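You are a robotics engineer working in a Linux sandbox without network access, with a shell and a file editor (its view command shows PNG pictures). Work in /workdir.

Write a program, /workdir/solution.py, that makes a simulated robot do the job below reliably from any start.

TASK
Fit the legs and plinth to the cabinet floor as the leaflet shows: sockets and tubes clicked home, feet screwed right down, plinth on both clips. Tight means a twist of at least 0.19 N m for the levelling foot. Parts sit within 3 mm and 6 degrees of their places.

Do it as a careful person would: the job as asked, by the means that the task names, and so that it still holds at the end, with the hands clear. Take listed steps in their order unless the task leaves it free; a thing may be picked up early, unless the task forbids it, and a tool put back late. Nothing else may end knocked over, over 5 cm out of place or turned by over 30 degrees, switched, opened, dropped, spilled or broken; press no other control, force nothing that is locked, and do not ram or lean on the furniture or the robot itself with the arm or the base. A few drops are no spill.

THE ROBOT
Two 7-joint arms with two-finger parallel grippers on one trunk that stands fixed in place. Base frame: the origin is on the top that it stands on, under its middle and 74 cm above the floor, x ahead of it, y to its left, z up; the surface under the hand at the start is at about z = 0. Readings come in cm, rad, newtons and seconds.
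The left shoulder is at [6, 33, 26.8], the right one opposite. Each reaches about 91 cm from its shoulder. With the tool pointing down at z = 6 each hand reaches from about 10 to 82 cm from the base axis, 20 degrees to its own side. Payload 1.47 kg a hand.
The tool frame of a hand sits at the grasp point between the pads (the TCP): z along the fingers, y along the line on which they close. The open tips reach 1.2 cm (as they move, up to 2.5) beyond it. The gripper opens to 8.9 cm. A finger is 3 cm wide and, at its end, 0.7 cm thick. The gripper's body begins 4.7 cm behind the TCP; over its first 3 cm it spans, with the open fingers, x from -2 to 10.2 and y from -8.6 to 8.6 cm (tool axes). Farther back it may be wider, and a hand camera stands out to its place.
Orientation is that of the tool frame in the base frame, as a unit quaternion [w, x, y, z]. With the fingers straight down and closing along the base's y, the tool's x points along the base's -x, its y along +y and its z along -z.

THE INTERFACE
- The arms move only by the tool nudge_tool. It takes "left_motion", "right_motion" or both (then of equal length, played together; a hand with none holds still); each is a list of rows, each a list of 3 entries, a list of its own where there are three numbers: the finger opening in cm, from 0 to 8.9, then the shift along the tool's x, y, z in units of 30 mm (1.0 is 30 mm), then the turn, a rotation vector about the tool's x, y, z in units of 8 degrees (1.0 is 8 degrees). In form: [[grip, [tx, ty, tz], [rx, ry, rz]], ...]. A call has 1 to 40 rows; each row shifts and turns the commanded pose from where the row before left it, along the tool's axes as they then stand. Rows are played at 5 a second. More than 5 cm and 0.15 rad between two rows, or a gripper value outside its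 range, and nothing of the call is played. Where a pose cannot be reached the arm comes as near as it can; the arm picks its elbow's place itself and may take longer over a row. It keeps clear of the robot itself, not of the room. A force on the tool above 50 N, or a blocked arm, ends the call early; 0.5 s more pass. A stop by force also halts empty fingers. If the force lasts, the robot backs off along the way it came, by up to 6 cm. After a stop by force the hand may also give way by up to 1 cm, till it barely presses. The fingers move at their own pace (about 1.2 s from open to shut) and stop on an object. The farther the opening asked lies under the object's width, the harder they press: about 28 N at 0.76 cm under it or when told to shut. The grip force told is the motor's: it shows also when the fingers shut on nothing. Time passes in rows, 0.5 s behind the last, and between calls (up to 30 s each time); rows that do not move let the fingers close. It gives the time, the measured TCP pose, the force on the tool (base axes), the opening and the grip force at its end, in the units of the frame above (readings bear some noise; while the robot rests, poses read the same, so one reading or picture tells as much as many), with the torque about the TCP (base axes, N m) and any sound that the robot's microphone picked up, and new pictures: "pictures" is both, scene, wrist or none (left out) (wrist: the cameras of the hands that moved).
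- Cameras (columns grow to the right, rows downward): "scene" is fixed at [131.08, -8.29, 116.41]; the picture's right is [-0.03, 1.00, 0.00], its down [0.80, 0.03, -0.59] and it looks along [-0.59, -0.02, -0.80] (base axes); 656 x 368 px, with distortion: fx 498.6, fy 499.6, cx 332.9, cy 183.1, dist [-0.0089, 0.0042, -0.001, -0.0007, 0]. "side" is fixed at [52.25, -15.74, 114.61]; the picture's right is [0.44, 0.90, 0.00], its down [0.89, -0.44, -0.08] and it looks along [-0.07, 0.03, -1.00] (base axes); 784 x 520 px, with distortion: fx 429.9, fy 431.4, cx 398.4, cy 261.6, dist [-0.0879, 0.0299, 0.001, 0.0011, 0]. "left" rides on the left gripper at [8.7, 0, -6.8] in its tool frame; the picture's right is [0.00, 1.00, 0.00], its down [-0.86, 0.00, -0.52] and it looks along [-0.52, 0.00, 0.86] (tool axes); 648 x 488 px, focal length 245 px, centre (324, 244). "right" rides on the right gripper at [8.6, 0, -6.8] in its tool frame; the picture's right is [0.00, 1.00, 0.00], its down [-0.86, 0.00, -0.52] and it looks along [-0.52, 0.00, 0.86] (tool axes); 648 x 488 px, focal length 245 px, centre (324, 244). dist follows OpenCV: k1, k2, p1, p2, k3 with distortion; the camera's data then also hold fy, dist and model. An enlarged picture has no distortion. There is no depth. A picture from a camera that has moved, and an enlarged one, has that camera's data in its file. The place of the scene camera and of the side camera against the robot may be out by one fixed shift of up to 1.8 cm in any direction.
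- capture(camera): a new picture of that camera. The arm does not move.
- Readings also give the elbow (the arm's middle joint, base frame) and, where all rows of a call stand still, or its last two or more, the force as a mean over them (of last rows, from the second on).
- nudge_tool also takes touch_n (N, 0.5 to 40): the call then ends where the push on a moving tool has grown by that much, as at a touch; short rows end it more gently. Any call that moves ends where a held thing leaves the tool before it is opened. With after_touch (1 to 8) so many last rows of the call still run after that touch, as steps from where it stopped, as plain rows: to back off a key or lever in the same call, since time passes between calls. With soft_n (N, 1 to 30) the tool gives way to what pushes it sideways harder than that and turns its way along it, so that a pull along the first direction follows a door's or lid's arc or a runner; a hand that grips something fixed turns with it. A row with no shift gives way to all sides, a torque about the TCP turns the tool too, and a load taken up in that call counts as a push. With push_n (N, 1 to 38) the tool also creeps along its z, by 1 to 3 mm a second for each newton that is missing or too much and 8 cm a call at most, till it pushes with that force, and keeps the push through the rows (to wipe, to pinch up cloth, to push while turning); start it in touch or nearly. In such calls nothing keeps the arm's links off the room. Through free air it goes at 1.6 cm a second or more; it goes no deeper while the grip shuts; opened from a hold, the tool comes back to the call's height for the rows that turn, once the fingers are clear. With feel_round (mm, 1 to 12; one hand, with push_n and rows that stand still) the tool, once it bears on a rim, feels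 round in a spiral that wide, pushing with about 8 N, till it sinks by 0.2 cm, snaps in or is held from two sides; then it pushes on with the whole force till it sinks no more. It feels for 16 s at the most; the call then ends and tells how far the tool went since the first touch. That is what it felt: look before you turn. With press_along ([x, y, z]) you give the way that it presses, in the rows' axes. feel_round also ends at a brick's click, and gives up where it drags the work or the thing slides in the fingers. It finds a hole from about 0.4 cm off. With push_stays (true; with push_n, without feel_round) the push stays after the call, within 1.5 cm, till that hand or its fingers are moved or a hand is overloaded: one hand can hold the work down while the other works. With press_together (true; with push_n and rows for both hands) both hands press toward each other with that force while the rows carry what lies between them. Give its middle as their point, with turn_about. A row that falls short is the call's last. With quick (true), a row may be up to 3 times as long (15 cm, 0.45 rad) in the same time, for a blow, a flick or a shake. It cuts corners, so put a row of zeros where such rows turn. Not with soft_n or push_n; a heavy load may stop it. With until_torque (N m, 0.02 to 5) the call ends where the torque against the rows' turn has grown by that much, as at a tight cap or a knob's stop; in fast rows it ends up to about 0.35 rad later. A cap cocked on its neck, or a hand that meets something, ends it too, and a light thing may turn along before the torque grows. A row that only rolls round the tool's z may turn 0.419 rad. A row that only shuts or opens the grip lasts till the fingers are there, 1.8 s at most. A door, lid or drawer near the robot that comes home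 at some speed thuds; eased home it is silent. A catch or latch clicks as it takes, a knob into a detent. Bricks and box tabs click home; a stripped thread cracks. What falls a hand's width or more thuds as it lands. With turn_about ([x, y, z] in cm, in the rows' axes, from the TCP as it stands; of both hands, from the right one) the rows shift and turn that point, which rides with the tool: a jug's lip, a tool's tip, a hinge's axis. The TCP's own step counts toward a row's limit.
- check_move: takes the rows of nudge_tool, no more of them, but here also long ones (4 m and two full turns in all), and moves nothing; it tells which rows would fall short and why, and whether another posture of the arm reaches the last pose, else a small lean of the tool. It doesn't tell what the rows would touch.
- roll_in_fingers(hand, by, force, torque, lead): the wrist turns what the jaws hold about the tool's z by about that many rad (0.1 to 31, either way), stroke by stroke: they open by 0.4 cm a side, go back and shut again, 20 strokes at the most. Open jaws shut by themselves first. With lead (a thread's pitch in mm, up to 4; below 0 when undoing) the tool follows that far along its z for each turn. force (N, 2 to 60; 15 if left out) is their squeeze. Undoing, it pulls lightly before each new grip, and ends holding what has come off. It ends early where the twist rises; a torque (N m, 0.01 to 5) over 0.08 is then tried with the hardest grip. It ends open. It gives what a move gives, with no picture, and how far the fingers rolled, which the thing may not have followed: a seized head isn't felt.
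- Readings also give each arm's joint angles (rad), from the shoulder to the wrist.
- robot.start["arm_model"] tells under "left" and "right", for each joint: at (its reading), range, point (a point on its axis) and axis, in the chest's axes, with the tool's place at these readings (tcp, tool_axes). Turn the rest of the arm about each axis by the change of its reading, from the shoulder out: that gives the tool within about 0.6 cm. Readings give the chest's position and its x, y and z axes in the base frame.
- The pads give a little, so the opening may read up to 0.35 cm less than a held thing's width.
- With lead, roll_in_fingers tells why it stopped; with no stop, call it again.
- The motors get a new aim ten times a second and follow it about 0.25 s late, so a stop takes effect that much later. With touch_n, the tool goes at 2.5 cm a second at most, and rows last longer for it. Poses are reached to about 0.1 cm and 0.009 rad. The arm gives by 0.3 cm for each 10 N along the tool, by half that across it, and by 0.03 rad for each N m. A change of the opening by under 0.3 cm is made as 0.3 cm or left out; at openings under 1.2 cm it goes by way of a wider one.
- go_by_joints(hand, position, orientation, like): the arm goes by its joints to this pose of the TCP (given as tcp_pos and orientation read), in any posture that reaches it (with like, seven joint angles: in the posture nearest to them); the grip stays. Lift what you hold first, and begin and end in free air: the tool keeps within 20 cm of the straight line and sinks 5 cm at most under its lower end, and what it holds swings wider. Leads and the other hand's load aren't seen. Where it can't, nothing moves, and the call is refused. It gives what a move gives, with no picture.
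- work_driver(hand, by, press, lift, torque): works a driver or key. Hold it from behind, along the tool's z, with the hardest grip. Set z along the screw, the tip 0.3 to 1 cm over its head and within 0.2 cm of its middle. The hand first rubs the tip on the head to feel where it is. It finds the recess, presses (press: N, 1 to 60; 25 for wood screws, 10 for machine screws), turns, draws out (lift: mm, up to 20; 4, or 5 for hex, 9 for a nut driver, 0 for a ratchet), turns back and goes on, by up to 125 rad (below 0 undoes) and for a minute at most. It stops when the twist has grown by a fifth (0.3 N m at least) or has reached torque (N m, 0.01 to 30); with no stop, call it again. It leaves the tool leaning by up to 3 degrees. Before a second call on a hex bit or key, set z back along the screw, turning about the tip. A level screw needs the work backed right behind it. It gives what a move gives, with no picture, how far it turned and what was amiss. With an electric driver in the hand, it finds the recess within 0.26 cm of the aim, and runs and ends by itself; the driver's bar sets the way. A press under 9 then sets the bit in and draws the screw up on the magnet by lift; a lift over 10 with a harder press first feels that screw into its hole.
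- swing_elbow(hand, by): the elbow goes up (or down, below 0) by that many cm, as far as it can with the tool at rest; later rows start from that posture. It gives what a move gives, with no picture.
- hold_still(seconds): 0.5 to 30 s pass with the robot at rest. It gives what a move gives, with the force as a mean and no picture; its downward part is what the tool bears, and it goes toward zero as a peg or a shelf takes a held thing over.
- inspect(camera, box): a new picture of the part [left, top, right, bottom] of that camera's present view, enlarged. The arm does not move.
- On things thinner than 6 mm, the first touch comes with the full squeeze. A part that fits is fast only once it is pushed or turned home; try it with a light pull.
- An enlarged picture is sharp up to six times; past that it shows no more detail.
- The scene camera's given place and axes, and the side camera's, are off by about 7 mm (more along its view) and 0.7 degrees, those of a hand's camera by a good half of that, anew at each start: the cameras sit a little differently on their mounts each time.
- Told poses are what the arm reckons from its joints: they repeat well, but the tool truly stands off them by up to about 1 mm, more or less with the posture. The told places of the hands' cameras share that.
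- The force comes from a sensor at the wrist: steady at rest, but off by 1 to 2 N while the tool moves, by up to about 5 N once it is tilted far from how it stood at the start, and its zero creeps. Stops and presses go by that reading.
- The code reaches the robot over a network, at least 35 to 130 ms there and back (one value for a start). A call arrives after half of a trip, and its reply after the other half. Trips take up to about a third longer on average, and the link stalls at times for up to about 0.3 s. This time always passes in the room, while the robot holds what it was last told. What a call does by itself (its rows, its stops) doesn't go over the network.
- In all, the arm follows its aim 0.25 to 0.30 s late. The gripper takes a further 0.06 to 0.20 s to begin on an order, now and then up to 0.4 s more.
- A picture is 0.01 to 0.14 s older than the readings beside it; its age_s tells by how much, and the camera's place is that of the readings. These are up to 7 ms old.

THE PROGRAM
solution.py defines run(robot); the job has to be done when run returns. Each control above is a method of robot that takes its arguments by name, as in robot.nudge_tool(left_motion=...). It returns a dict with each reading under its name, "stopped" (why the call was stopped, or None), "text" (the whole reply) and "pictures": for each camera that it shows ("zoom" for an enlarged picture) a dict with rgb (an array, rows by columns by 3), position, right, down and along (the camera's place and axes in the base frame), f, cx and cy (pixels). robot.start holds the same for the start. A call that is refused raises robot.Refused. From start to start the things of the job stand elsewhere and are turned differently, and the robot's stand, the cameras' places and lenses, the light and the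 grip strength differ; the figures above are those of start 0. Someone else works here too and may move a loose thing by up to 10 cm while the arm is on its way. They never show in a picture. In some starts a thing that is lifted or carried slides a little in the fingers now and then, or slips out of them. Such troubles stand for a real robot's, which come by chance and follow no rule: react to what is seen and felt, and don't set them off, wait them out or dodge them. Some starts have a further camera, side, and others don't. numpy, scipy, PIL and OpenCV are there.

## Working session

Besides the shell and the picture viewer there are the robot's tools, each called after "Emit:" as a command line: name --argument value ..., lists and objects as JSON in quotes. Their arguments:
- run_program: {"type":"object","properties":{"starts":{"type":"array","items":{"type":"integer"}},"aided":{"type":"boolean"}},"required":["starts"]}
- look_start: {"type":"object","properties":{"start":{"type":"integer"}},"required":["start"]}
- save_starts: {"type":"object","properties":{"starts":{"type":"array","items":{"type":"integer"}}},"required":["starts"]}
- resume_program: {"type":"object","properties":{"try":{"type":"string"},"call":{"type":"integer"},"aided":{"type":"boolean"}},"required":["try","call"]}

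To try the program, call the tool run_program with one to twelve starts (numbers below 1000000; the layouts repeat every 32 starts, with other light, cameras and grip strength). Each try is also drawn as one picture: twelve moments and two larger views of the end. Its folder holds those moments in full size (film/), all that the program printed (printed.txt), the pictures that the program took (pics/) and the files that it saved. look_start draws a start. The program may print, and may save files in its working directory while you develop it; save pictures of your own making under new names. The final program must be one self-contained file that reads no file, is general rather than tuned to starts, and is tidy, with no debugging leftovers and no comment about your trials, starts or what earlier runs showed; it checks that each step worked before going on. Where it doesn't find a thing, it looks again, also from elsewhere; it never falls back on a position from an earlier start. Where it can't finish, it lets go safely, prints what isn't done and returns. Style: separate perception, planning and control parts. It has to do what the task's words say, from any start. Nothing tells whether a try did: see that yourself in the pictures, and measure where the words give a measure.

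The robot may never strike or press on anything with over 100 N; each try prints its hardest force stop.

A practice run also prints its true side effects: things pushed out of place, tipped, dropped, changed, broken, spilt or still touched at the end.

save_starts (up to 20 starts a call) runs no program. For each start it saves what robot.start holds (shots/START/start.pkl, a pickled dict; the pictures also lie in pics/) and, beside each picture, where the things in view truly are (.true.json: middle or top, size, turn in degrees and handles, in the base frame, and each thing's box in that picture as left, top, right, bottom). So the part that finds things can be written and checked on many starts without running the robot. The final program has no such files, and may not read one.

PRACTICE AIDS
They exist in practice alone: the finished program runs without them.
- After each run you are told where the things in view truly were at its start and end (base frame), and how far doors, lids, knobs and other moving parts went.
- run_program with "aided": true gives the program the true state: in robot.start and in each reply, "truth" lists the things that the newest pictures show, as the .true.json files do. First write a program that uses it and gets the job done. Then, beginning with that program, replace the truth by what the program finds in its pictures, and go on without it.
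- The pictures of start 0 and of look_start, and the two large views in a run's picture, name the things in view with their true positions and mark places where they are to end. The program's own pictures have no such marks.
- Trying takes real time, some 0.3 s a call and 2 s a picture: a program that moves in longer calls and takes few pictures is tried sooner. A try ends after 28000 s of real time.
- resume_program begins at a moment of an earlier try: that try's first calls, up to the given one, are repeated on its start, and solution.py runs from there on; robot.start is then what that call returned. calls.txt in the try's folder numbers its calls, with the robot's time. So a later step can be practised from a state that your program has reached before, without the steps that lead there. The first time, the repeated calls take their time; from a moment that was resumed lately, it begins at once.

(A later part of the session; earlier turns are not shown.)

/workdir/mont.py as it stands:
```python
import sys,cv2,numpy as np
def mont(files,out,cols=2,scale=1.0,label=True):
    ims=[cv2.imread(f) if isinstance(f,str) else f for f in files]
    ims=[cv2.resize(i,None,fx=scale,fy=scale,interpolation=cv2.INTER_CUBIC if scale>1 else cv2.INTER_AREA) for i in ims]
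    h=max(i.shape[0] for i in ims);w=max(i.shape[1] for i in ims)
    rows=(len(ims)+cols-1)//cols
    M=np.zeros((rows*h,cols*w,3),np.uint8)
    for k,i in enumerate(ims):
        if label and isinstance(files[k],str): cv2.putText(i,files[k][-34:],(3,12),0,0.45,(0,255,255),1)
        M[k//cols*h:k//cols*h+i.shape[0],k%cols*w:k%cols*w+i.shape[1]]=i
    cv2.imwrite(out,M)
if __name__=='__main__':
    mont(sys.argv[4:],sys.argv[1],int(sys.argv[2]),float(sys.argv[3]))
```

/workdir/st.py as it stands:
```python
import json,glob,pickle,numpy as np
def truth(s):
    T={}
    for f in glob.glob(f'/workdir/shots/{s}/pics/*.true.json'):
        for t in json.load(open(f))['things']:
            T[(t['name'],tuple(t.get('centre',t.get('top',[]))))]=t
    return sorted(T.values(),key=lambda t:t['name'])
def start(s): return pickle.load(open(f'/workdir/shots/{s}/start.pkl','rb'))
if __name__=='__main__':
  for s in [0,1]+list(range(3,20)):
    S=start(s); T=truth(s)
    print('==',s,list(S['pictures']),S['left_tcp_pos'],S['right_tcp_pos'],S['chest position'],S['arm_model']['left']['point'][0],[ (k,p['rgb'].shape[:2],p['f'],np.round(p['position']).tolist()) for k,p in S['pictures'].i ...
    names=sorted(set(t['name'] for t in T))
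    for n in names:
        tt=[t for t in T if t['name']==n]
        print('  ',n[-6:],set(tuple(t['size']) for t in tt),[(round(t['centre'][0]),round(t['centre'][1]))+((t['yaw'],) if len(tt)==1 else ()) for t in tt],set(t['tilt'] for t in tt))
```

```bash
cd /workdir && cat src/p3a.py src/p3b.py
```

```text
# ======================================================================================
# Planning
# ======================================================================================

class Kinematics:
    """One arm: joints that turn about z and y by turns. Planned postures keep the elbow up."""

    def __init__(self, model, chest):
        points, axes = np.array(model["point"]) + chest, unit(np.array(model["axis"], float))
        self.low, self.high = np.array(model["range"]).T
        T, origins, signs = np.eye(4), [], []
        for point, axis, reading in zip(points, axes, model["at"]):
            origins.append(apply(T, point))
            signs.append(np.sign((T[:3, :3] @ axis).sum()))
            T = T @ pose(point) @ turn(axis, -reading) @ pose(-point)
        tool = T @ pose(np.array(model["tcp"]) + chest, np.array(model["tool_axes"]).T)
        self.signs, self.shoulder = np.array(signs), origins[1]
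        self.upper_arm, self.forearm = origins[3] - origins[1], origins[5] - origins[3]
        self.hand, self.tool_turn = tool[:3, 3] - origins[5], turn(Z, heading(tool))

    def frames(self, joints):
        """The poses of the upper arm, the forearm, the wrist and the tool."""
        q = np.moveaxis(np.asarray(joints) * self.signs, -1, 0)
        upper = pose(self.shoulder) @ turn(Z, q[0]) @ turn(Y, q[1])
        fore = upper @ turn(Z, q[2]) @ pose(self.upper_arm) @ turn(Y, q[3])
        wrist = fore @ pose(self.forearm) @ turn(Z, q[4]) @ turn(Y, q[5])
        return upper, fore, wrist, wrist @ pose(self.hand) @ turn(Z, q[6]) @ self.tool_turn

    def solve(self, tools, spare=0.15):
        """Joint angles for a stack of tool poses, and which of them leave the joints `spare` rad of travel."""
        a, b = np.linalg.norm(self.upper_arm), np.linalg.norm(self.forearm)
        bend_a, bend_b = (np.arctan2(v[0], v[2]) for v in (self.upper_arm, self.forearm))
        wanted = tools @ self.tool_turn.T
        wrist = tools[:, :3, 3] - self.hand[2] * tools[:, :3, 2] - self.shoulder
        for _ in range(14):
            out, span = np.hypot(wrist[:, 0], wrist[:, 1]), np.linalg.norm(wrist, axis=1)
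            elbow = np.arccos(np.clip((span ** 2 - a * a - b * b) / (2 * a * b), -1, 1))
            q1 = np.arctan2(wrist[:, 1], wrist[:, 0])
            q2 = np.arctan2(out, wrist[:, 2]) - np.arctan2(b * np.sin(elbow), a + b * np.cos(elbow)) - bend_a
            q4 = elbow + bend_a - bend_b
            fore = turn(Z, q1) @ turn(Y, q2 + q4)
            rest = np.swapaxes(fore, 1, 2) @ wanted
            q5, q6 = np.arctan2(rest[:, 1, 2], rest[:, 0, 2]), lean(rest)
            miss = tools[:, :3, 3] - self.shoulder - apply(fore @ turn(Z, q5) @ turn(Y, q6), self.hand) - wrist
            wrist = wrist + 0.8 * miss
        q7 = np.arctan2(rest[:, 2, 1], -rest[:, 2, 0])
        joints = np.column_stack([q1, q2, 0 * q1, q4, q5, q6, q7]) * self.signs
        within = np.all((joints > self.low + spare) & (joints < self.high - spare), axis=1)
        return joints, within & (np.linalg.norm(miss, axis=1) < 0.1) & (np.minimum(elbow, q6) > 0.17 + spare)

    def balls(self, joints):
        """The balls round the upper arm, the forearm and the wrist."""
        return [carry(T, b) for T, b in zip(self.frames(joints), (UPPER_ARM_BALLS, FOREARM_BALLS, WRIST_BALLS))]


PLENTY = 1.5    # clearances above this are not told apart


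def clearance(balls, things):
    """The least gap between sets of balls (..., n, 4) and the things or the table, which counts double."""
    flat = balls.reshape(-1, 4)
    gaps = np.minimum(2 * (flat[:, 2] - flat[:, 3]), PLENTY)
    for thing in things:
        offset = flat[:, :3] - thing.centre
        near = np.flatnonzero(np.einsum("ij,ij->i", offset, offset) < (thing.shape.reach + PLENTY + flat[:, 3]) ** 2)
        if len(near):
            gaps[near] = np.minimum(gaps[near], thing.depth(flat[near, :3]) - flat[near, 3])
    return gaps.reshape(balls.shape[:-1]).min(axis=-1)


def ball_gap(a, b):
    apart = np.linalg.norm(a[..., :, None, :3] - b[..., None, :, :3], axis=-1)
    return (apart - a[..., :, None, 3] - b[..., None, :, 3]).min(axis=(-1, -2))


class Space:
    """The room that one arm has among the given things and the other arm."""

    def __init__(self, kinematics, things, other_arm):
        self.kinematics, self.things, self.other_arm = kinematics, things, other_arm

    def room_at(self, joints, hand, tools=None):
        """The clearance of the arm and of the balls `hand` (in the tool frame) in these postures."""
        upper, fore, wrist = self.kinematics.balls(joints)
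        tools = self.kinematics.frames(joints)[-1] if tools is None else tools
        room = clearance(np.concatenate([upper, fore, wrist, carry(tools, hand)], axis=1), self.things)
        bulk = np.concatenate([wrist, carry(tools, hand[::-4])], axis=1)
        apart = ball_gap(np.concatenate([upper, fore, bulk], axis=1), self.other_arm) - 3
        return np.minimum.reduce([room, apart, ball_gap(bulk, upper)])

    def check(self, tools, hand):
        """Joint angles and clearance for tool poses of any array shape; out of reach is -PLENTY."""
        flat = tools.reshape(-1, 4, 4)
        joints, reachable = self.kinematics.solve(flat)
        room = np.full(len(flat), -PLENTY)
        if reachable.any():
            room[reachable] = self.room_at(joints[reachable], hand, flat[reachable])
        return joints.reshape(tools.shape[:-2] + (7,)), room.reshape(tools.shape[:-2])

    def swing_is_clear(self, start, goal, hand):
        """Whether the arm can go straight by its joints; near its ends it may be as tight as they are."""
        count = int(np.abs(goal - start).max() / 0.05) + 8
        path = np.linspace(start, goal, count)
        room = self.room_at(path, hand)
        corners = apply(self.kinematics.frames(path)[-1], 5 * np.eye(3))
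        gone = [np.linalg.norm(corners - corners[end], axis=2).max(axis=1) for end in (0, -1)]
        needed = np.minimum(room[0] + 0.12 * gone[0], room[-1] + 0.12 * gone[1]) - 0.15
        return bool(np.all(room >= np.minimum(needed, 1.2)))

    def route(self, start, goal, hand):
        """Postures to pass on the lowest clear way from start to goal, or None."""
        def above(joints):
            tool = self.kinematics.frames(joints)[-1]
            lifted, ok = self.kinematics.solve(raised(tool, np.array([4, 8, 13, 19, 26])))
            folded = [joints - (0, back, 0, 0, 0, 0, 0) for back in (0.25, 0.5) if joints[1] - back > -1.3]
            return [joints] + [q for q in [*lifted[ok], *folded] if self.swing_is_clear(joints, q, hand)]

        if self.swing_is_clear(start, goal, hand):
            return [goal]
        ups, downs = above(start), above(goal)
        for i, j in sorted(itertools.product(range(len(ups)), range(len(downs))), key=lambda n: (max(n), sum(n)))[1:]:
            if self.swing_is_clear(ups[i], downs[j], hand):
                return [ups[i]] * (i > 0) + [downs[j]] * (j > 0) + [goal]
        return None


def viewpoints(space, camera, joints, target, count, span, aside=0):
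    """Up to `count` postures from which the camera sees the target from well spread directions.

    With `aside`, the camera looks that many degrees to the left and right of the target by turns.
    """
    choices = np.arange(0, 360, 20), [12, 20, 28], [0, -40, 40, -80, 80, 180], np.unique([-aside, aside])
    around, slant, roll, pan = (rad(angles).ravel() for angles in np.meshgrid(*choices))
    eyes = (pose(target) @ turn(Z, around) @ turn(Y, slant) @ pose(span * Z) @ turn(Z, roll - np.pi / 2)
            @ turn(Y, pan) @ turn(X, np.pi - rad(10)))
    postures, room = space.check(eyes @ inverse(camera), hand_balls(FULL_OPEN))
    merit = np.where(room > 1.2, -0.05 * np.abs(roll), -np.inf)
    chosen, sights = [], eyes[:, :3, 3] / span
    spread = 0.3 * slant - 0.05 * np.abs(postures - joints).max(axis=1)
    while len(chosen) < count and np.isfinite(merit).any():
        chosen.append(np.argmax(merit + spread + np.sign(pan) * (-1) ** (len(chosen) // 2)))
        merit[chosen[-1]] = -np.inf
        spread = np.linalg.norm(sights[:, None] - sights[chosen], axis=2).min(axis=1)
    tours = [postures[list(order)] for order in itertools.permutations(chosen)]
    return list(min(tours, key=lambda t: np.abs(np.diff(np.vstack([joints, t]), axis=0)).max(axis=1, initial=0).sum()))


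def nearest_posture(space, joints, tools, hand):
    """Of these tool poses, the index and posture of a clear one that takes little movement."""
    postures, room = space.check(np.stack([tools, raised(tools, -2.0)]), hand)
    effort = np.abs(postures[0] - joints).sum(axis=1) - 4 * room[0] + 10 * np.maximum(np.abs(postures[0, :, 6]) - 2.4, 0)
    effort[(room[0] < 0.1) | (room[1] <= -PLENTY)] = np.inf
    if not np.isfinite(effort).any():
        raise Setback("there is no room for the hand")
    return effort.argmin(), postures[0, effort.argmin()]


BACK_OFF = 5.0              # from the grasp up to where the hand looks at the part
STEEPEST = rad(62)          # the most that the tool leans from pointing down


@dataclass
class Transfer:
    """How a thing is taken and where it is put."""
    merit: float
    hand: str
    start: np.ndarray       # the thing's pose, one of those that look alike
    grasp: np.ndarray       # the tool's pose in the thing's frame
    width: float
    opening: float
    target: np.ndarray


def tilt(tools):
    return np.pi - lean(tools)


def backed_off(tools, length=BACK_OFF):
    """Tool poses drawn back along the steepest way that lies in the plane of the fingers."""
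    closing = tools[..., :3, 1]
    return pose(length * unit(Z - closing[..., 2:] * closing)) @ tools


def look_alikes(shape, poses, step=15):
    """These poses of a shape and those, turned about its axis, that serve as well."""
    spins = turn(Z, rad(np.arange(0, 360, 360 / shape.symmetry if shape.symmetry else step)))
    return (np.reshape(poses, (-1, 1, 4, 4)) @ spins).reshape(-1, 4, 4)


def nearest_alike(thing, target):
    """The pose that serves as the target and takes the least turning of the thing."""
    alikes = look_alikes(thing.shape, target, step=0.5)
    return alikes[np.argmax(np.einsum("nij,ij->n", alikes[:, :3, :3], thing.pose[:3, :3]))]


@lru_cache(maxsize=None)
def grasps_of(shape, hold):
    """The width of a pinch, and all tool poses in the shape's frame that make it and touch nothing else."""
    number, height, depth = hold
    piece = shape.pieces[number]
    width = 2 * piece.half[1]
    spin, pitch, _ = rad(grid(np.arange(0, 360, 10 if piece.round else 180), np.arange(-180, 180, 7.5), [0])).T
    grasps = pose(height * Z) @ turn(Z, spin) @ DOWN @ turn(Y, pitch) @ pose((depth - tip_reach(width)) * Z)
    balls = carry(grasps, hand_balls(width))
    gaps = [other.depth(balls[..., :3]) - balls[..., 3] + 0.2 * (other is piece) for other in shape.pieces]
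    return width, grasps[np.min(gaps, axis=(0, 2)) > 0.15]


def room_to_take(space, tools, width):
    """For each tool pose: the posture, the clearance on the way in, and the opening that gives it."""
    joints, room = space.check(np.stack([tools, backed_off(tools)]), PALM_BALLS)
    room, opening = room.min(axis=0), np.zeros(len(tools))
    good = np.flatnonzero(room > 0)
    if len(good):
        way_in, slacks = np.stack([tools[good], backed_off(tools[good], 3.5)]), np.array([1.0, 0.5, 0.25])
        rooms = [np.minimum(clearance(carry(way_in, hand_balls(width + 2 * slack)), space.things).min(axis=0), slack)
                 for slack in slacks]
        shut = clearance(carry(tools[good], hand_balls(width)), [])
        room[good] = np.minimum.reduce([room[good], np.max(rooms, axis=0), shut])
        opening[good] = width + 2 * slacks[np.argmax(rooms, axis=0)]
    return joints[0], room, opening


def room_to_put(space, tools, width, stroke):
    """For each tool pose: the posture, and the clearance on the way down by `stroke` and out again."""
    joints, room = space.check(raised(tools[:, None], np.array([0, stroke / 2, stroke])), hand_balls(width + 0.8))
    return joints[:, 0], room.min(axis=1)


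def plan_transfer(spaces, thing, targets, stroke, steepest=STEEPEST, least_room=0.12):
    """The best way for either hand to bring the thing to one of the target poses, or None."""
    def worth(room):
        return np.where(room > least_room, np.minimum(room, 0.45) + 0.2 * np.minimum(room, 1), -np.inf)

    shape, best, ideal = thing.shape, Transfer(-1e9, *[None] * 6), 1.5 * worth(PLENTY)
    starts = [thing.pose]
    if shape is TUBE:
        starts.append(thing.pose @ pose(2 * shape.centre) @ turn(X, np.pi))
    for (rank, hold), start, (hand, space) in itertools.product(enumerate(shape.holds), starts, spaces.items()):
        width, grasps = grasps_of(shape, hold)
        tilts = np.arccos(np.clip(-grasps[:, :3, 2] @ targets[:, 2, :3].T, -1, 1))
        put_costs = np.where(tilts < steepest, 0.12 * (tilts + tilts ** 2), np.inf)
        costs = 0.02 * rank + 0.15 * tilt(start @ grasps) ** 2 + 0.3 * np.abs(grasps[:, :3, 1] @ start[2, :3])
        bounds = np.where(tilt(start @ grasps) < STEEPEST, ideal - costs - put_costs.min(axis=1), -np.inf)
        for batch in np.array_split(np.argsort(-bounds), 16):
            batch = batch[bounds[batch] > best.merit + 0.04]
            if not len(batch):
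                break
            postures, rooms, openings = room_to_take(space, start @ grasps[batch], width)
            hopes = bounds[batch] - worth(PLENTY) + worth(rooms)
            for n in np.argsort(-hopes)[:8]:
                allowed = np.flatnonzero(np.isfinite(put_costs[batch[n]]))
                if hopes[n] > best.merit + 0.02:
                    ends, room = room_to_put(space, targets[allowed] @ grasps[batch[n]], width, stroke)
                    merits = (worth(rooms[n]) + 0.5 * worth(room) - costs[batch[n]] - put_costs[batch[n], allowed]
                              - 0.01 * np.abs(ends - postures[n]).sum(axis=1))
                    if merits.max() > best.merit:
                        best = Transfer(merits.max(), hand, start, grasps[batch[n]], width, openings[n],
                                        targets[allowed[merits.argmax()]])
                        best.dbg = (hold, "%.2f %.2f" % (rooms[n], room[merits.argmax()]))  #DBG
    return best if best.hand else None


def free_spots(panel, things):
    """Places on the panel and beside it where a part can be set down for a while, the roomiest first."""
    spots = apply(panel, np.vstack([grid([0], [-1.5, 7, -9], [PANEL_TOP]), grid([-12, 0, 12], [21], [0])]))
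    room = [min(thing.depth(spot + 2.5 * Z) for thing in things if thing.shape is not PANEL) for spot in spots]
    return [spots[n] for n in np.argsort(-np.minimum(room, 9), kind="stable") if room[n] > 5.5]


def plan_staging(spaces, thing, spots, upright_only=False):
    """A transfer that sets the thing down in the open: upright if possible, else nearer to it or as it lies."""
    shape, yaws = thing.shape, turn(Z, rad(np.arange(0, 360, 30)))
    as_it_lies = pose(-thing.centre) @ thing.pose
    attitudes = [shape.lying(0)[None]]
    if not upright_only:
        attitudes += [look_alikes(shape, shape.lying(rest), 30) for rest in shape.rests[1:]
                      if rad(rest + 20) < lean(thing.pose)]
        attitudes += [raised(as_it_lies, -apply(as_it_lies, shape.vertices)[:, 2].min())[None]]
    for attitude, spot in itertools.product(attitudes, spots[:2]):
        transfer = plan_transfer(spaces, thing, pose(spot) @ (yaws[:, None] @ attitude).reshape(-1, 4, 4), 3.0)
        if transfer:
            return transfer
    return None
```

```bash
cd /workdir && cat src/p2a.py src/p2b.py src/p2c.py
```

```text
# ======================================================================================
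# Perception
# ======================================================================================

@dataclass
class Camera:
    """What has been learnt about a hand's camera."""
    told: np.ndarray                                                # its told pose in the tool frame
    error: np.ndarray = field(default_factory=pose)                 # from the told pose to the true one
    white: np.ndarray = field(default_factory=lambda: np.full(3, 210.0))


class View:
    """A picture from a hand's camera, with the place it was taken from."""

    def __init__(self, picture, camera, gap, arms):
        self.rgb, self.focal = picture["rgb"].astype(np.float32), picture["f"]
        self.middle = np.array([picture["cx"], picture["cy"]]) - 0.5
        self.told = pose(picture["position"], np.array([picture[k] for k in ("right", "down", "along")]).T)
        self.camera, self.gap, self.arms = camera, gap, arms
        self.size = np.array(self.rgb.shape[1::-1])
        self.is_wide = self.size[0] > 2 * self.focal

    @property
    def pose(self):
        return self.told @ self.camera.error

    def project(self, points):
        """Pixels and depths of points."""
        local = apply(inverse(self.pose), points)
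        depth = np.maximum(local[..., 2], 0.5)
        return local[..., :2] / depth[..., None] * self.focal + self.middle, depth

    def on_level(self, pixels, height):
        """The points at the given height that these pixels show."""
        T = self.pose
        rays = np.c_[(pixels - self.middle) / self.focal, np.ones(len(pixels))] @ T[:3, :3].T
        return T[:3, 3] + rays * (height - T[2, 3]) / np.minimum(rays[:, 2:], -1e-3)

    def colour_at(self, points):
        colours = sample(self.rgb, self.project(points)[0][None], np.nan)[0]
        return np.nanmedian(colours, axis=0) if np.isfinite(colours).any() else np.full(3, np.nan)

    @cached_property
    def features(self):
        """Brightness, greenness and blueness, the last two freed of shade and colour cast."""
        rgb = cv2.GaussianBlur(self.rgb, (0, 0), 0.7) / self.camera.white
        red, green, blue = np.moveaxis(np.log(cv2.GaussianBlur(rgb, (0, 0), 0.6) + 0.04), -1, 0)
        return np.dstack([rgb.mean(axis=2), green - (red + blue) / 2, blue - red]).astype(np.float32)

    @cached_property
    def likeness(self):
        """For each colour of thing, how much each pixel looks like it, from 0 to 1."""
        light, green, blue = np.moveaxis(self.features, -1, 0)
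        thing = ramp(green, 0.14, 0.07)
        return {"any": thing, "dark": thing * ramp(light, 0.48, 0.38), "white": thing * ramp(light, 0.72, 0.9),
                "grey": thing * ramp(light, 0.25, 0.38) * ramp(blue, -0.12, -0.04)}

    @cached_property
    def open_sight(self):
        """1 at the pixels that the robot itself does not cover."""
        sight = np.ones(self.rgb.shape[:2], np.float32)
        tool = self.told @ inverse(self.camera.told)
        for piece in (*finger_pieces(self.gap), PALM):
            corners = piece.vertices + 0.15 * np.sign(piece.vertices - piece.centre)
            blank_hull(sight, self.project(apply(tool, corners))[0])
        balls = np.vstack([carry(tool, knuckle_balls(self.gap)), self.arms])
        pixels, depths = self.project(balls[:, :3])
        for pixel, depth, radius in zip(pixels, depths, np.maximum(balls[:, 3], 1)):
            if depth > radius:
                cv2.circle(sight, tuple(pixel.astype(int).tolist()), int(1.15 * self.focal * radius / depth), 0, -1)
        return sight

    def shows(self, points):
        return sample(self.open_sight, self.project(points)[0][None])[0] > 0.99

    @cached_property
    def dots(self):
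        """The pixels at the middles of hole-sized dark dots on a bright ground."""
        grey = cv2.GaussianBlur(self.rgb.mean(axis=2), (0, 0), 0.7)
        width = int(4 * HOLE_RADIUS * self.focal / self.pose[2, 3]) | 1
        ground = cv2.morphologyEx(grey, cv2.MORPH_CLOSE, np.ones((width, width)))
        ink = 1 - grey / (ground + 1)
        labels, found = ndimage.label((ink > 0.22) & (ground > 0.6 * np.percentile(grey, 99)))[0], []
        for number, box in enumerate(ndimage.find_objects(labels), 1):
            rows, columns = np.nonzero(labels[box] == number)
            if len(rows) > 4:
                spots = self.on_level(np.c_[columns + box[1].start, rows + box[0].start], PANEL_TOP)
                radii = 2 * np.sqrt(np.abs(np.linalg.eigvalsh(np.cov(spots[:, :2].T))))
                if np.all(np.abs(radii / HOLE_RADIUS - 1.05) < 0.45) and radii[1] < 1.45 * radii[0]:
                    weights = np.minimum(ink[box][rows, columns], 0.4) - 0.22
                    found.append(self.project(np.average(spots, axis=0, weights=weights))[0])
        return np.reshape(found, (-1, 2))


def sample(image, pixels, outside=0.0):
    """Interpolated values of an image at a two-dimensional array of pixels."""
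    return cv2.remap(image, pixels.astype(np.float32), None, cv2.INTER_LINEAR, borderValue=(outside,) * 4)


def ramp(values, zero, one):
    return np.clip((values - zero) / (one - zero), 0, 1)


def blank_hull(image, pixels):
    cv2.fillConvexPoly(image, cv2.convexHull(np.clip(np.round(pixels), -2e4, 2e4).astype(np.int32)), 0)


def match_holes(view, about=0.0):
    """The panel's pose from its pattern of holes, with the holes seen and their pixels; or None.

    The pattern is the same after half a turn: the heading nearer to `about` is taken.
    """
    spots, holes = view.on_level(view.dots, PANEL_TOP)[:, :2] @ (1, 1j), HOLES[:, :2] @ (1, 1j)
    first, second = (n.ravel() for n in np.indices((len(spots),) * 2))
    guesses = []
    for a, b in ((0, 14), (5, 11), (2, 12), (7, 9), (0, 5), (11, 14)):
        spins = (spots[second] - spots[first]) / (holes[b] - holes[a])
        fit = (np.abs(np.abs(spins) - 1) < 0.08) & (np.cos(np.angle(spins) - about) >= 0)
        guesses += zip(spins[fit], spots[first[fit]] - spins[fit] * holes[a])
    if not guesses:
        return None
    misses = [np.abs((spin * holes + shift)[:, None] - spots) for spin, shift in guesses]
    best = np.argmin(np.minimum(np.min(misses, axis=2), 0.6).sum(axis=1))
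    (spin, shift), seen = guesses[best], misses[best].min(axis=1) < 0.6
    panel = pose([shift.real, shift.imag, 0]) @ turn(Z, np.angle(spin))
    return (panel, HOLES[seen], view.dots[misses[best].argmin(axis=1)[seen]]) if seen.sum() >= 10 else None


def calibrate(camera, views, about):
    """Find the camera's true mount and its colours from views of the panel; gives the panel's pose."""
    matches = [(view, *match) for view in views if (match := match_holes(view, about))]
    if len(matches) < 4:
        raise Setback("the holes of the cabinet floor were seen from too few sides")

    def unpack(p):
        camera.error = pose(p[:3], Rotation.from_rotvec(p[3:6]).as_matrix())
        return matches[0][1] @ pose([p[6], p[7], 0]) @ turn(Z, p[8])

    def misfit(p):
        panel = unpack(p)
        misses = [(view.on_level(pixels, PANEL_TOP) - apply(panel, holes))[:, :2].ravel() * min(view.focal / 600, 1)
                  for view, _, holes, pixels in matches]
        return np.concatenate(misses + [0.08 * p[:3], 6 * p[3:6]])

    result = least_squares(misfit, np.zeros(9), loss="soft_l1", f_scale=0.05)
    print("cal", len(matches), np.round(result.x[:3], 3), np.degrees(result.x[3:6]).round(2), np.sqrt(np.mean(result.fun ** 2)).round(4))  #DBG
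    panel = unpack(result.x)
    if np.median(np.abs(result.fun)) > 0.08:
        raise Setback("the views of the cabinet floor disagree")
    middle = apply(panel, grid(np.linspace(-6, 6, 7), np.linspace(-8, 4, 7), [PANEL_TOP]))
    whites = sorted((view.colour_at(middle) for view, *_ in matches), key=np.max)
    tone = np.mean(whites[:len(whites) // 3], axis=0)       # the brightest ones may be washed out
    camera.white = tone / tone.mean() * np.median(whites)
    return panel


def face_plinth_side(panel, views):
    """Turn the panel's pose so that y points to the plinth's side, where the margin is wider."""
    margin = grid(np.linspace(-12, 12, 25), [12.0, 12.6], [PANEL_TOP])
    flipped = panel @ pose([*2 * STATIONS.mean(axis=0), 0]) @ turn(Z, np.pi)

    def whiteness(T):
        return np.nanmedian([view.colour_at(apply(T, margin)).min() for view in views])

    return max(panel, flipped, key=whiteness)


def hidden_by(thing, points, eye, margin):
    """Which points the thing, grown by the margin, hides from the eye."""
    rays, reach = unit(eye - points), thing.shape.reach + max(margin, 0)
    along = np.einsum("ij,ij->i", thing.centre - points, rays)
    aside = np.linalg.norm(points + along[:, None] * rays - thing.centre, axis=1)
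    first, last = np.maximum(along - reach, 0.12), np.minimum(along + reach, np.linalg.norm(eye - points, axis=1))
    near = np.flatnonzero((aside < reach) & (first < last))
    steps = np.linspace(first[near], last[near], int(14 + 2 * reach)).T
    hidden = np.zeros(len(points), bool)
    if len(near):
        hidden[near] = thing.depth(points[near, None] + steps[..., None] * rays[near, None], True).min(axis=1) < margin
    return hidden


def visible_edges(thing, view, others):
    """Points on the thing's edges that the view shows, and the edges' directions."""
    eye, spacing = view.pose[:3, 3], 0.2 + thing.shape.reach / 40
    edges = [piece.edges(apply(inverse(thing.pose), eye), min(spacing, 0.3 * piece.half.max()))
             for piece in thing.shape.pieces]
    points, along = (np.vstack(column) for column in zip(*edges))
    points, along = apply(thing.pose, points), along @ thing.pose[:3, :3].T
    seen = np.flatnonzero(view.shows(points))
    for cover, margin in [(thing, -0.02)] + [(other, 0.1) for other in others]:
        seen = seen[~hidden_by(cover, points[seen], eye, margin)]
    return points[seen], along[seen]


STEPS = 16      # samples to each side of an edge


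def edge_profiles(thing, view, others, freedoms, reach):
    """For each visible edge point: the contrast across the edge within `reach`, in STEPS steps to
    each side, and by how many steps each freedom shifts the edge."""
    points, along = visible_edges(thing, view, others)
    if not len(points):
        return np.zeros((0, 2 * STEPS + 1)), np.zeros((0, len(freedoms)))
    pixels, depths = view.project(points)
    tangents = unit(view.project(points + 0.01 * along)[0] - pixels)
    normals = tangents[:, ::-1] * (1, -1)
    step = np.maximum(reach * view.focal / depths / STEPS, 0.25)[:, None]
    line = pixels[:, None] + (np.arange(-STEPS, STEPS + 1) * step)[..., None] * normals[:, None]
    across, beside = (np.maximum(step, 1) * normals)[:, None], (1.5 * np.maximum(step, 1) * tangents)[:, None]
    outer, inner = (sum(sample(view.features, line + side * across + k * beside) for k in (-1, 0, 1)) / 3
                    for side in (1, -1))
    change = (outer - inner) * (1, 1.5, 0.7)
    change[..., 0] /= 0.25 + (outer[..., 0] + inner[..., 0]) / 2
    contrast = np.linalg.norm(change, axis=2)
    contrast *= (sample(view.open_sight, line + 3 * across) * sample(view.open_sight, line - 3 * across)) > 0.99
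    moved = points + 0.01 * (freedoms[:, None, :3] + np.cross(freedoms[:, None, 3:], points - thing.centre))
    return contrast, (100 * (view.project(moved)[0] - pixels) * normals / step).sum(axis=2).T


def best_step(merit, shifts, spread, rng):
    """Search at random, ever more narrowly, for the move that puts most edges on contrast."""
    best, rows = np.zeros(shifts.shape[1]), np.arange(len(merit))
    padded = np.pad(merit, ((0, 0), (1, 1)), constant_values=np.median(merit))
    for narrowing in (1, 0.45, 0.2, 0.08):
        tries = np.vstack([best, best + narrowing * spread * rng.uniform(-1, 1, (60 * len(best), len(best)))])
        columns = np.clip(np.round(tries @ shifts.T).astype(int) + STEPS + 1, 0, 2 * STEPS + 2)
        best = tries[np.argmax(padded[rows, columns].sum(axis=1))]
    return best


def ridges(contrast):
    """Where each profile of contrast has a peak, and the peak's place to a fraction of a step."""
    left, middle, right = contrast[:, :-2], contrast[:, 1:-1], contrast[:, 2:]
    peak = (middle > left) & (middle >= right) & (left > 0) & (right > 0) & (middle > 0.06)
    peak &= middle > 0.6 * ndimage.maximum_filter1d(contrast, STEPS // 2 + 1)[:, 1:-1]
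    places = np.arange(1 - STEPS, STEPS) + (right - left) / np.maximum(4 * middle - 2 * left - 2 * right, 1e-6)
    return np.where(peak, places, 1e3)


def fit_edges(thing, views, others, freedoms, reach):
    """Move the thing by up to about `reach` so that its edges lie on those in the views.

    A freedom is a shift and a turn about the thing's middle (six numbers). Gives the moved thing
    and the share of its edges that were found.
    """
    rng, found = np.random.default_rng(0), 0.0
    for span in [reach * share for share in (1, 0.7, 0.4) if reach * share > 0.25] + [0.25, 0.2]:
        profiles = [edge_profiles(thing, view, others, freedoms, span) for view in views]
        contrast, shifts = (np.vstack(column) for column in zip(*profiles))
        if len(contrast) < 15:
            return thing, 0.0
        few = slice(None, None, len(contrast) // 400 + 1)
        move = best_step(contrast[few] / (contrast[few] + 0.2), shifts[few], 0.8 * span, rng)
        places = ridges(contrast)
        for _ in range(4):
            apart = places - (shifts @ move)[:, None]
            miss = apart[np.arange(len(apart)), np.abs(apart).argmin(axis=1)]
            weighted = shifts.T * np.exp(-(miss / 3) ** 2)
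            move += np.linalg.solve(weighted @ shifts + np.eye(len(move)) * (STEPS / span) ** 2, weighted @ miss)
        twist = move @ freedoms
        spin = Rotation.from_rotvec(twist[3:]).as_matrix()
        thing = Thing(thing.shape, pose(thing.centre + twist[:3], spin) @ pose(-thing.centre) @ thing.pose)
        found = np.mean(np.abs(miss) < 4)
    return thing, found


def freedoms_of(shape, shifts, turns=()):
    """Shifts along and turns about these axes, the turns scaled to move the shape's ends by about 1 cm."""
    return np.array([np.r_[axis, 0, 0, 0] for axis in shifts] + [np.r_[0, 0, 0, axis / shape.reach] for axis in turns])


def fit_resting(thing, views, others, reach):
    """Fit a thing that can only slide and turn on its support."""
    spins_unseen = thing.shape.symmetry == 0 and abs(thing.pose[2, 2]) > 0.99
    return fit_edges(thing, views, others, freedoms_of(thing.shape, (X, Y), () if spins_unseen else (Z,)), reach)


def fit_held(thing, tool, view, others):
    """Fit a thing that may have slid or turned between the fingers."""
    turns = [tool[:3, 1]] + [thing.pose[:3, 2]] * (thing.shape in (SOCKET, CLIP))
    freedoms = freedoms_of(thing.shape, tool[:3, :3].T, turns)
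    return max((fit_edges(thing, [view], others, freedoms, reach) for reach in (0.3, 0.6, 1.2)), key=lambda fit: fit[1])


CELL, LAYER = 0.33, 0.5     # the grain of the survey's maps, across and upward


@lru_cache(maxsize=None)
def marks(shape, rest):
    """Points just inside and just outside a shape that lies at the origin."""
    thing, rng, off = Thing(shape, shape.lying(rest)), np.random.default_rng(0), 0.5 + shape.reach / 25
    corners = apply(thing.pose, shape.vertices)
    low, high = corners.min(axis=0) - 2 * off, corners.max(axis=0) + 2 * off
    points = rng.uniform((*low[:2], shape.band[0]), (*high[:2], min(shape.band[1], high[2] - 2 * off)), (60000, 3))
    depth = thing.depth(points, hollow=shape is CLIP)
    outside = points[(depth > off) & (depth < 2 * off)][:600]
    beside = ~hidden_by(thing, outside, 1e3 * Z, 0.3) & ~hidden_by(thing, outside, -1e3 * Z, 0.3)
    return points[(depth < -0.15) & (depth > -off)][:90], outside[beside][:90]


def has_gone(thing, view, others):
    """Whether the view shows bare table where the thing should be."""
    points = apply(thing.pose @ inverse(thing.shape.lying(0)), marks(thing.shape, 0)[0])
    points = points[view.shows(points)]
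    for other in others:
        points = points[~hidden_by(other, points, view.pose[:3, 3], 0.2)]
    return len(points) > 40 and sample(view.likeness["any"], view.project(points)[0][None]).mean() < 0.55


def overlap(a, b):
    """How deep two things reach into each other."""
    if np.linalg.norm(a.centre - b.centre) > a.shape.reach + b.shape.reach:
        return 0.0
    return -min(p.depth(apply(q.pose, np.vstack([q.shape.skin, q.shape.centre]))).min() for p, q in ((a, b), (b, a)))


class Survey:
    """What several views together show of a rectangle of the table, given in some frame."""

    def __init__(self, views, frame, low, high):
        self.views, self.frame = views, frame @ pose([*low, 0])
        self.size = tuple((np.subtract(high, low) / CELL).astype(int).tolist())
        self.covers, self.layers = [], {}

    def allow_for(self, things):
        """Note things that hide what is behind them."""
        self.covers, self.layers = list(things), {}

    def layer(self, colour, number):
        """A map of how well the views agree that there is something of this colour at one height."""
        if (colour, number) not in self.layers:
            height, votes, weights = number * LAYER, 0.25, 0.5
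            columns, rows = np.meshgrid(*(CELL * np.arange(n, dtype=np.float32) for n in self.size), sparse=True)
            for view in self.views:
                T, eye = inverse(view.pose) @ self.frame, apply(inverse(self.frame), view.pose[:3, 3]).tolist()
                lens = np.c_[view.focal * np.eye(3, 2), [*view.middle, 1]]
                warp = lens @ np.c_[CELL * T[:3, :2], apply(T, height * Z)]
                like, weight = (cv2.warpPerspective(image, warp, self.size, flags=cv2.WARP_INVERSE_MAP | cv2.INTER_LINEAR)
                                for image in (view.likeness[colour], view.open_sight))
                for thing in self.covers:
                    corners = apply(inverse(self.frame) @ thing.pose, thing.shape.vertices)
                    if corners[:, 2].max() > height:
                        stretch = (eye[2] - height) / np.clip(eye[2] - corners[:, 2:], 2, eye[2] - height)
                        blank_hull(weight, (eye + (corners - eye) * stretch)[:, :2] / CELL)
                far = ((columns - eye[0]) ** 2 + (rows - eye[1]) ** 2 + eye[2] ** 2) / 45 ** 2
                weight /= np.maximum(far * far, 1)
                votes, weights = votes + weight * like, weights + weight
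            self.layers[colour, number] = (votes / weights) ** 3
        return self.layers[colour, number]

    def mean_at(self, colour, points, beyond):
        """A map of the mean agreement at these offsets from each cell; off the map it is `beyond`."""
        total = np.zeros(self.size[::-1], np.float32)
        for x, y, number in np.round(points / (CELL, CELL, LAYER)).astype(int):
            to, source = ((slice(max(b, 0), min(b, 0) or None), slice(max(a, 0), min(a, 0) or None))
                          for a, b in ((-x, -y), (x, y)))
            total[to] += self.layer(colour, number)[source] - beyond
        return total / len(points) + beyond

    def candidates(self, shape, rest, floor):
        """The places where the shape may lie with this lean, the likeliest first."""
        inside, outside = marks(shape, rest)
        full_turn = 2 * np.pi / (1 if rest % 180 else shape.symmetry or np.inf)
        spins = raised(turn(Z, spaced(0, full_turn, 0.8 / shape.reach + 0.02)), floor)
        best, best_spin = np.zeros(self.size[::-1], np.float32), np.zeros(self.size[::-1], int)
        for number, spin in enumerate(spins):
            score = (self.mean_at(shape.colour, apply(spin, inside), 0)
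                     - self.mean_at(shape.colour, apply(spin, outside), 1))
            best_spin[score > best] = number
            best = np.maximum(best, score)
        peaks = np.argwhere((best == ndimage.maximum_filter(best, 9)) & (best > 0.2))
        for y, x in sorted(peaks, key=lambda cell: -best[tuple(cell)]):
            yield Thing(shape, self.frame @ pose([x * CELL, y * CELL, 0]) @ spins[best_spin[y, x]] @ shape.lying(rest))

    def refine(self, thing, others):
        """Fit the thing to the nearest views; gives it and the share of its edges found."""
        middle = thing.centre[None]
        views = sorted((view for view in self.views if view.shows(middle)[0]),
                       key=lambda view: np.linalg.norm(view.pose[:3, 3] - middle)
                       + 50 * any(hidden_by(cover, middle, view.pose[:3, 3], 0)[0] for cover in self.covers))
        return fit_resting(thing, views[:6], others, 0.3 + thing.shape.reach / 14)

    def find(self, wanted, known, floors=(0.0,)):
        """As many of the wanted shapes (a list with repeats) as the views show among the known things."""
        def is_free(thing, things):
            return all(overlap(thing, other) < 0.5 for other in things)

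        guesses = []
        for shape, floor in itertools.product(dict.fromkeys(wanted), floors):
            for rest in shape.rests:
                free = (thing for thing in self.candidates(shape, rest, floor) if is_free(thing, known))
                guesses += itertools.islice(free, 6 + len(wanted))
        guesses += [Thing(PLINTH, thing.pose @ turn(Z, np.pi)) for thing in guesses if thing.shape is PLINTH]
        guesses, missing, found = [self.refine(thing, known) for thing in guesses], list(wanted), []
        for thing, share in sorted(guesses, key=lambda guess: -guess[1]):
            if share > 0.35 and thing.shape in missing and is_free(thing, known + found):
                thing, share = self.refine(thing, known + found)
                print("   found", thing.shape.name, thing.centre.round(1), round(np.degrees(lean(thing.pose))), round(share, 2)) if share < 0.7 else 0  #DBG
                if share > 0.5:
                    found.append(thing)
                    missing.remove(thing.shape)
        return found
```

```bash
cd /workdir && ls runs; for d in runs/010*; do echo == $d; cat $d/dbg.txt | grep -v 'found\|cal' | cut -c1-220 | tail -40; done; cat dev.py show.py ed.py build.py
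```

```text
002_start0
003_start0
004_start0
005_start0
006_start0
007_start0
008_start1
008_start13
008_start17
008_start4
008_start7
008_start8
009_start0
009_start1
009_start13
010_start0
010_start1
010_start13
== runs/010_start0
52 t66 world 15 missing [] views 27
52 t66 CHECKPOINT socket
52 t66 take socket [22.1 16.4  2. ] right ((0, 3.1, 1.3), '1.00 1.10') [0. 0.]
56 t103   pre #0 0.69 [ 0.09 -0.05  0.  ] [0.  0.  0.5] true[-0.01  0.07  0.05] tilt 0
62 t111   held #1 0.75 [ 0.05 -0.04  0.13] [ 0.   0.5 -0.1] true[0.   0.06 0.07] tilt 0
62 t111   mate #2 0.88 [-0.01 -0.03  0.  ] [0. 0. 0.] 
66 t117  enter 1.07 True
66 t117  in 1.07 [0.6, 0.1, 1.0]
72 t126    > nudge_tool  heard: snap
72 t126  press True -0.96 -1.1 [-3.6, -0.4, 31.4] [0.1  0.16]
73 t127 Trying again: the right hand fell short of its goal (out of reach).
78 t139  press False -1.09 -1.17 [0.2, 0.2, 39.2] [0.12 0.11]
79 t140    > nudge_tool the held thing left the tool 
80 t142 Trying again: the socket did not click.
85 t152  press False -1.09 -1.14 [-0.3, 0.4, 38.1] [0.21 0.23]
86 t153    > nudge_tool the held thing left the tool 
87 t154 Trying again: the socket did not click.
92 t165  press False -1.08 -1.19 [0.1, 0.7, 37.8] [0.16 0.24]
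93 t166    > nudge_tool the held thing left the tool 
94 t167 Trying again: the socket did not click.
99 t178  press False -1.09 -1.19 [-0.8, 0.3, 37.9] [0.15 0.2 ]
100 t180    > nudge_tool the held thing left the tool 
101 t181 Trying again: the socket did not click.
106 t192  press False -1.09 -1.16 [0.7, 0.1, 38.8] [0.12 0.22]
107 t193    > nudge_tool the held thing left the tool 
108 t194 Giving up: the socket did not click.
108 t194 END
== runs/010_start1
53 t66 world 15 missing [] views 28
53 t66 CHECKPOINT socket
53 t66 take socket [22.2  0.1  2.1] left ((0, 3.1, 1.3), '1.00 1.10') [0. 0.]
56 t99   pre #0 0.75 [0.02 0.11 0.  ] [0.  0.  0.3] true[-0.02 -0.03  0.05] tilt 0
62 t108   held #1 0.71 [-0.08  0.   -0.01] [-0.   0.1  0.2] true[0.1  0.01 0.04] tilt 0
62 t108   mate #2 1.00 [-0.04  0.02 -0.  ] [0. 0. 0.] 
66 t114  enter 1.0 False
66 t114  in 1.0 [2.1, -1.6, 0.2]
72 t122    > nudge_tool  heard: snap
72 t122  press True -0.94 -1.07 [-2.9, 1.8, 30.2] [ 0.03 -0.08]
73 t123    > nudge_tool the held thing left the tool 
75 t124   seat #3 0.77 [-0.12  0.02 -0.1 ] [0.  0.  0.3] true[0.08 0.02 0.15] tilt 0
75 t124 CHECKPOINT socket
75 t124 take socket [26.5  7.8  2.1] left ((0, 3.1, 1.3), '1.00 1.10') [0. 0.]
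78 t130   pre #4 0.69 [0.05 0.09 0.  ] [0.  0.  0.5] true[ 0.01 -0.02  0.05] tilt 0
84 t139   held #5 0.72 [-0.15  0.03  0.14] [ 0.   0.2 -0.1] true[-0.15  0.04  0.06] tilt 1
84 t139   mate #6 1.00 [-0.03  0.01  0.  ] [0. 0. 0.] 
88 t144  enter 1.75 True
89 t146    > nudge_tool it sank and bears again, or is held from two sides the left tool went since the first touch: [-0.06, 0.09, -0.69]
89 t146  in 1.06 [0.0, 0.2, 1.2]
95 t156    > nudge_tool  heard: snap
95 t156  press True -0.93 -1.14 [-1.7, 1.2, 29.6] [ 0.08 -0.13]
96 t157    > nudge_tool the held thing left the tool 
98 t158   seat #7 0.68 [ 0.08  0.   -0.08] [0. 0. 1.] true[-0.11  0.04  0.13] tilt 0
98 t158 CHECKPOINT socket
98 t158 take socket [15.4  8.8  2. ] left ((0, 3.1, 1.3), '1.00 1.10') [0. 0.]
99 t160 Trying again: the left arm has no clear way.
99 t160 take socket [15.4  8.8  2. ] left ((0, 3.1, 1.3), '1.00 1.10') [0. 0.]
99 t160 Trying again: the left arm has no clear way.
99 t160 take socket [15.4  8.8  2. ] left ((0, 3.1, 1.3), '1.00 1.10') [0. 0.]
99 t160 Trying again: the left arm has no clear way.
99 t160 take socket [15.4  8.8  2. ] left ((0, 3.1, 1.3), '1.00 1.10') [0. 0.]
99 t160 Trying again: the left arm has no clear way.
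99 t160 take socket [15.4  8.8  2. ] left ((0, 3.1, 1.3), '1.00 1.10') [0. 0.]
99 t160 Trying again: the left arm has no clear way.
99 t160 take socket [15.4  8.8  2. ] left ((0, 3.1, 1.3), '1.00 1.10') [0. 0.]
99 t160 Giving up: the left arm has no clear way.
99 t160 END
== runs/010_start13
88 t154  enter 0.94 False
88 t154  in 0.94 [-0.3, 0.7, 1.8]
95 t166    > nudge_tool  heard: snap
95 t166  press True -0.89 -1.04 [-0.1, 0.6, 38.0] [ 0.04 -0.01]
96 t167 Trying again: the left hand fell short of its goal (out of reach).
101 t179  press False -1.0 -1.14 [0.4, -0.6, 37.9] [ 0.21 -0.17]
102 t181    > nudge_tool the held thing left the tool 
103 t182 Trying again: the socket did not click.
108 t193    > nudge_tool the arm was blocked (hand on something outside) stops so far: 1
108 t193  press False -1.05 -0.98 [-0.1, -0.1, 0.6] [ 0.19 -0.11]
109 t194    > nudge_tool  stops so far: 1
109 t194 Trying again: the socket did not click.
110 t195    > go_by_joints  stops so far: 1
111 t197    > nudge_tool the force on the tool changed by as much as was asked stops so far: 1
112 t200    > nudge_tool  stops so far: 1
113 t202    > nudge_tool  stops so far: 1
114 t205    > nudge_tool the arm was blocked stops so far: 2
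114 t205  press False -1.04 -0.99 [-0.9, 1.5, 2.3] [ 0.04 -0.09]
115 t206    > nudge_tool the held thing left the tool stops so far: 2
116 t207    > nudge_tool  stops so far: 2
116 t207 Trying again: the socket did not click.
117 t208    > go_by_joints  stops so far: 2
118 t210    > nudge_tool the force on the tool changed by as much as was asked stops so far: 2
119 t213    > nudge_tool  stops so far: 2
120 t215    > nudge_tool  stops so far: 2
121 t218    > nudge_tool  stops so far: 2
121 t218  press False -1.02 -1.06 [0.9, -1.5, 38.0] [ 0.05 -0.06]
122 t219    > nudge_tool  stops so far: 2
122 t219 Trying again: the left hand fell short of its goal (out of reach).
123 t220    > go_by_joints  stops so far: 2
124 t222    > nudge_tool the force on the tool changed by as much as was asked stops so far: 2
125 t225    > nudge_tool  stops so far: 2
126 t228    > nudge_tool  stops so far: 2
127 t230    > nudge_tool  stops so far: 2
127 t230  press False -1.02 -1.13 [0.4, -0.1, 37.9] [ 0.29 -0.15]
128 t232    > nudge_tool the held thing left the tool stops so far: 2
129 t233    > nudge_tool  stops so far: 2
129 t233 Giving up: the socket did not click.
129 t233 END
130 t236    > go_by_joints  stops so far: 2
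import pickle,sys,time,glob,json,numpy as np,cv2
sys.path.insert(0,"/workdir")
from mont import mont
import st
for f in sorted(glob.glob('/workdir/src/p[1-4]*.py')): exec(compile(open(f).read(),f,'exec'))
np.set_printoptions(precision=2,suppress=True,linewidth=170)
def toolof(r,h): return pose(r[h+'_tcp_pos'],Rotation.from_quat(np.roll(r[h+'_orientation'],-1)).as_matrix())
def campose(P): return pose(P['position'],np.array([P['right'],P['down'],P['along']]).T)
def survey_log(s):
    S=st.start(s); K={h:Kinematics(S['arm_model'][h],np.array(S['chest position'])) for h in HANDS}
    cams={h:Camera(inverse(toolof(S,h))@campose(S['pictures'][h])) for h in HANDS}
    V=[]
    for h,tag,P,r in pickle.load(open(f'/workdir/runs/008_start{s}/log.pkl','rb')):
        o=HANDS[1-HANDS.index(h)]
        arms=np.vstack([*K[o].balls(r[o+'_joint angles']),carry(toolof(r,o),hand_balls(8.9)),K[h].balls(r[h+'_joint angles'])[0]])
        v=View(P,cams[h],r[h+'_finger_gap'],arms); v.hand,v.tag,v.r=h,tag,r; V.append(v)
    return cams,V,K
def calibrated(s):
    cams,V,K=survey_log(s); P={}
    for h in HANDS: P[h]=calibrate(cams[h],[v for v in V if v.hand==h],rad(135))
    return cams,V,K,P
NAMES={'leg socket':SOCKET,'leg tube':TUBE,'plinth clip':CLIP,'levelling foot':FOOT,'plinth board':PLINTH,'cabinet floor panel':PANEL}
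def oldview(f,h):
    P,last,tr=pickle.load(open('/workdir/runs/'+f+'.pkl','rb')); P['rgb']=cv2.imread('/workdir/runs/'+f+'.png')[:,:,::-1].copy()
    c=np.load('/workdir/tmp/cal0_%s.npy'%h[0]); cam=Camera(inverse(toolof(last,h))@campose(P),pose(c[:3],Rotation.from_rotvec(c[3:6]).as_matrix()),np.array([205,208,215.]))
    v=View(P,cam,last[h+'_finger_gap'],np.zeros((0,4))); v.truth,v.r=tr,last; return v
def draw(v,things,crop=None,size=500,others=(),mask=True):
    im=v.rgb[:,:,::-1].copy(); im=255*(im/255)**.7
    if mask: im[...,2]+=40*(1-v.open_sight)
    o,k=np.zeros(2),1.
    if crop is not None:
        uv=v.project(apply(crop.pose,crop.shape.vertices))[0]; c=(uv.min(0)+uv.max(0))/2; w=np.ptp(uv,axis=0).max()*1.3; k=size/w; o=c-w/2
        im=cv2.warpAffine(im,np.array([[k,0,-k*o[0]],[0,k,-k*o[1]]]),(size,size),flags=cv2.INTER_CUBIC)
    im=np.clip(im,0,255).astype(np.uint8)
    for t in things:
        p=visible_edges(t,v,[x for x in others if x is not t])[0]
        if len(p):
            for u in (v.project(p)[0]-o)*k: cv2.circle(im,tuple(np.round(u*16).astype(int).tolist()),16 if crop is not None else 0,(0,255,255),-1,cv2.LINE_AA if crop is not None else 8,4)
    return im
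def true_thing(t):
    sh=NAMES[t['name']]; c=t['centre']
    if sh is TUBE and t['tilt']>45: return Thing(sh,pose([c[0],c[1],0])@turn(Z,rad(t['yaw']+90))@sh.lying(90))
    return Thing(sh,pose([c[0],c[1],t['foot_top_z'][0]])@turn(Z,rad(t['yaw']))@sh.lying(0))
def truths(T): return [true_thing(t) for t in T if t['name'] in NAMES]
def centred(v,T,sh): return min([t for t in T if t.shape is sh],key=lambda t:np.linalg.norm(v.project(t.centre)[0]-v.size/2))
import io,contextlib,re
def run_truth(d):
    return None
SH={x.name:x for x in list(globals().values()) if isinstance(x,Shape)}
class Log:
    def __init__(s,d):
        s.d=pickle.load(open(glob.glob(f'/workdir/runs/{d}/dbg.pkl')[0],'rb')); s.cams={h:Camera(**{k:c[k] for k in('told','error','white')}) for h,c in s.d['end']['cams'].items()}; s.fits=s.d['fits']; s.name=d
    def view(s,i):
        e=s.d['views'][i]; v=View(dict(e['P'],rgb=cv2.imdecode(e['jpg'],1)),s.cams[e['hand']],e['gap'],e['arms']); v.tool,v.truth,v.hand,v.call=e['tool'],e['truth'],e['hand'],e['call']; return v
    def fit(s,i):
        f=s.fits[i]; U=lambda p:Thing(SH[p[0]],p[1]); return s.view(f['view']),U(f['a']),U(f['b']),[U(o) for o in f['others']]
    def tile(s,i,size=400,full=False):
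        v,a,b,O=s.fit(i); im=draw(v,[b],None if full else b,size,[o for o in O if o.shape in SEATS]); cv2.putText(im,'%s #%d %s %.2f'%(s.name[-7:],i,s.fits[i]['tag'],s.fits[i]['share']),(3,14),0,.5,(0,0,255),1); return im
exec(open('/workdir/dev.py').read())
# show.py cols size run:1,2,f3,v7 ...
ims=[]; size=int(sys.argv[2])
for a in sys.argv[3:]:
    d,l=a.split(':'); L=Log(d)
    for i in l.split(','):
        im=draw(L.view(int(i[1:])),[],mask=False) if i[0]=='v' else L.tile(int(i.lstrip('f')),size,i[0]=='f'); k=size/max(im.shape); ims.append(cv2.resize(im,None,fx=k,fy=k,interpolation=cv2.INTER_AREA))
mont(ims,'/workdir/tmp/m.png',int(sys.argv[1]),1)
def sub(f,*pairs):
    p='/workdir/src/'+f+'.py'; s=open(p).read()
    for a,b in zip(pairs[::2],pairs[1::2]):
        assert s.count(a)==1,(f,s.count(a),a); s=s.replace(a,b)
    open(p,'w').write(s)
def between(f,a,b,new):
    p='/workdir/src/'+f+'.py'; s=open(p).read(); assert s.count(a)==1,(f,s.count(a),a); i=s.index(a); j=s.index(b,i+1) if b else len(s)
    open(p,'w').write(s[:i]+new+s[j:])
import glob,sys
final='final' in sys.argv
src=''.join(open(f).read() for f in sorted(glob.glob('/workdir/src/p[1-4]*.py')))
if final: src=''.join(l for l in src.splitlines(True) if not l.rstrip().endswith('#DBG'))
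else: src+=open('/workdir/src/dbg.py').read()
compile(src,'solution.py','exec'); open('/workdir/solution.py','w').write(src); print(len(src.splitlines()),'lines')
```

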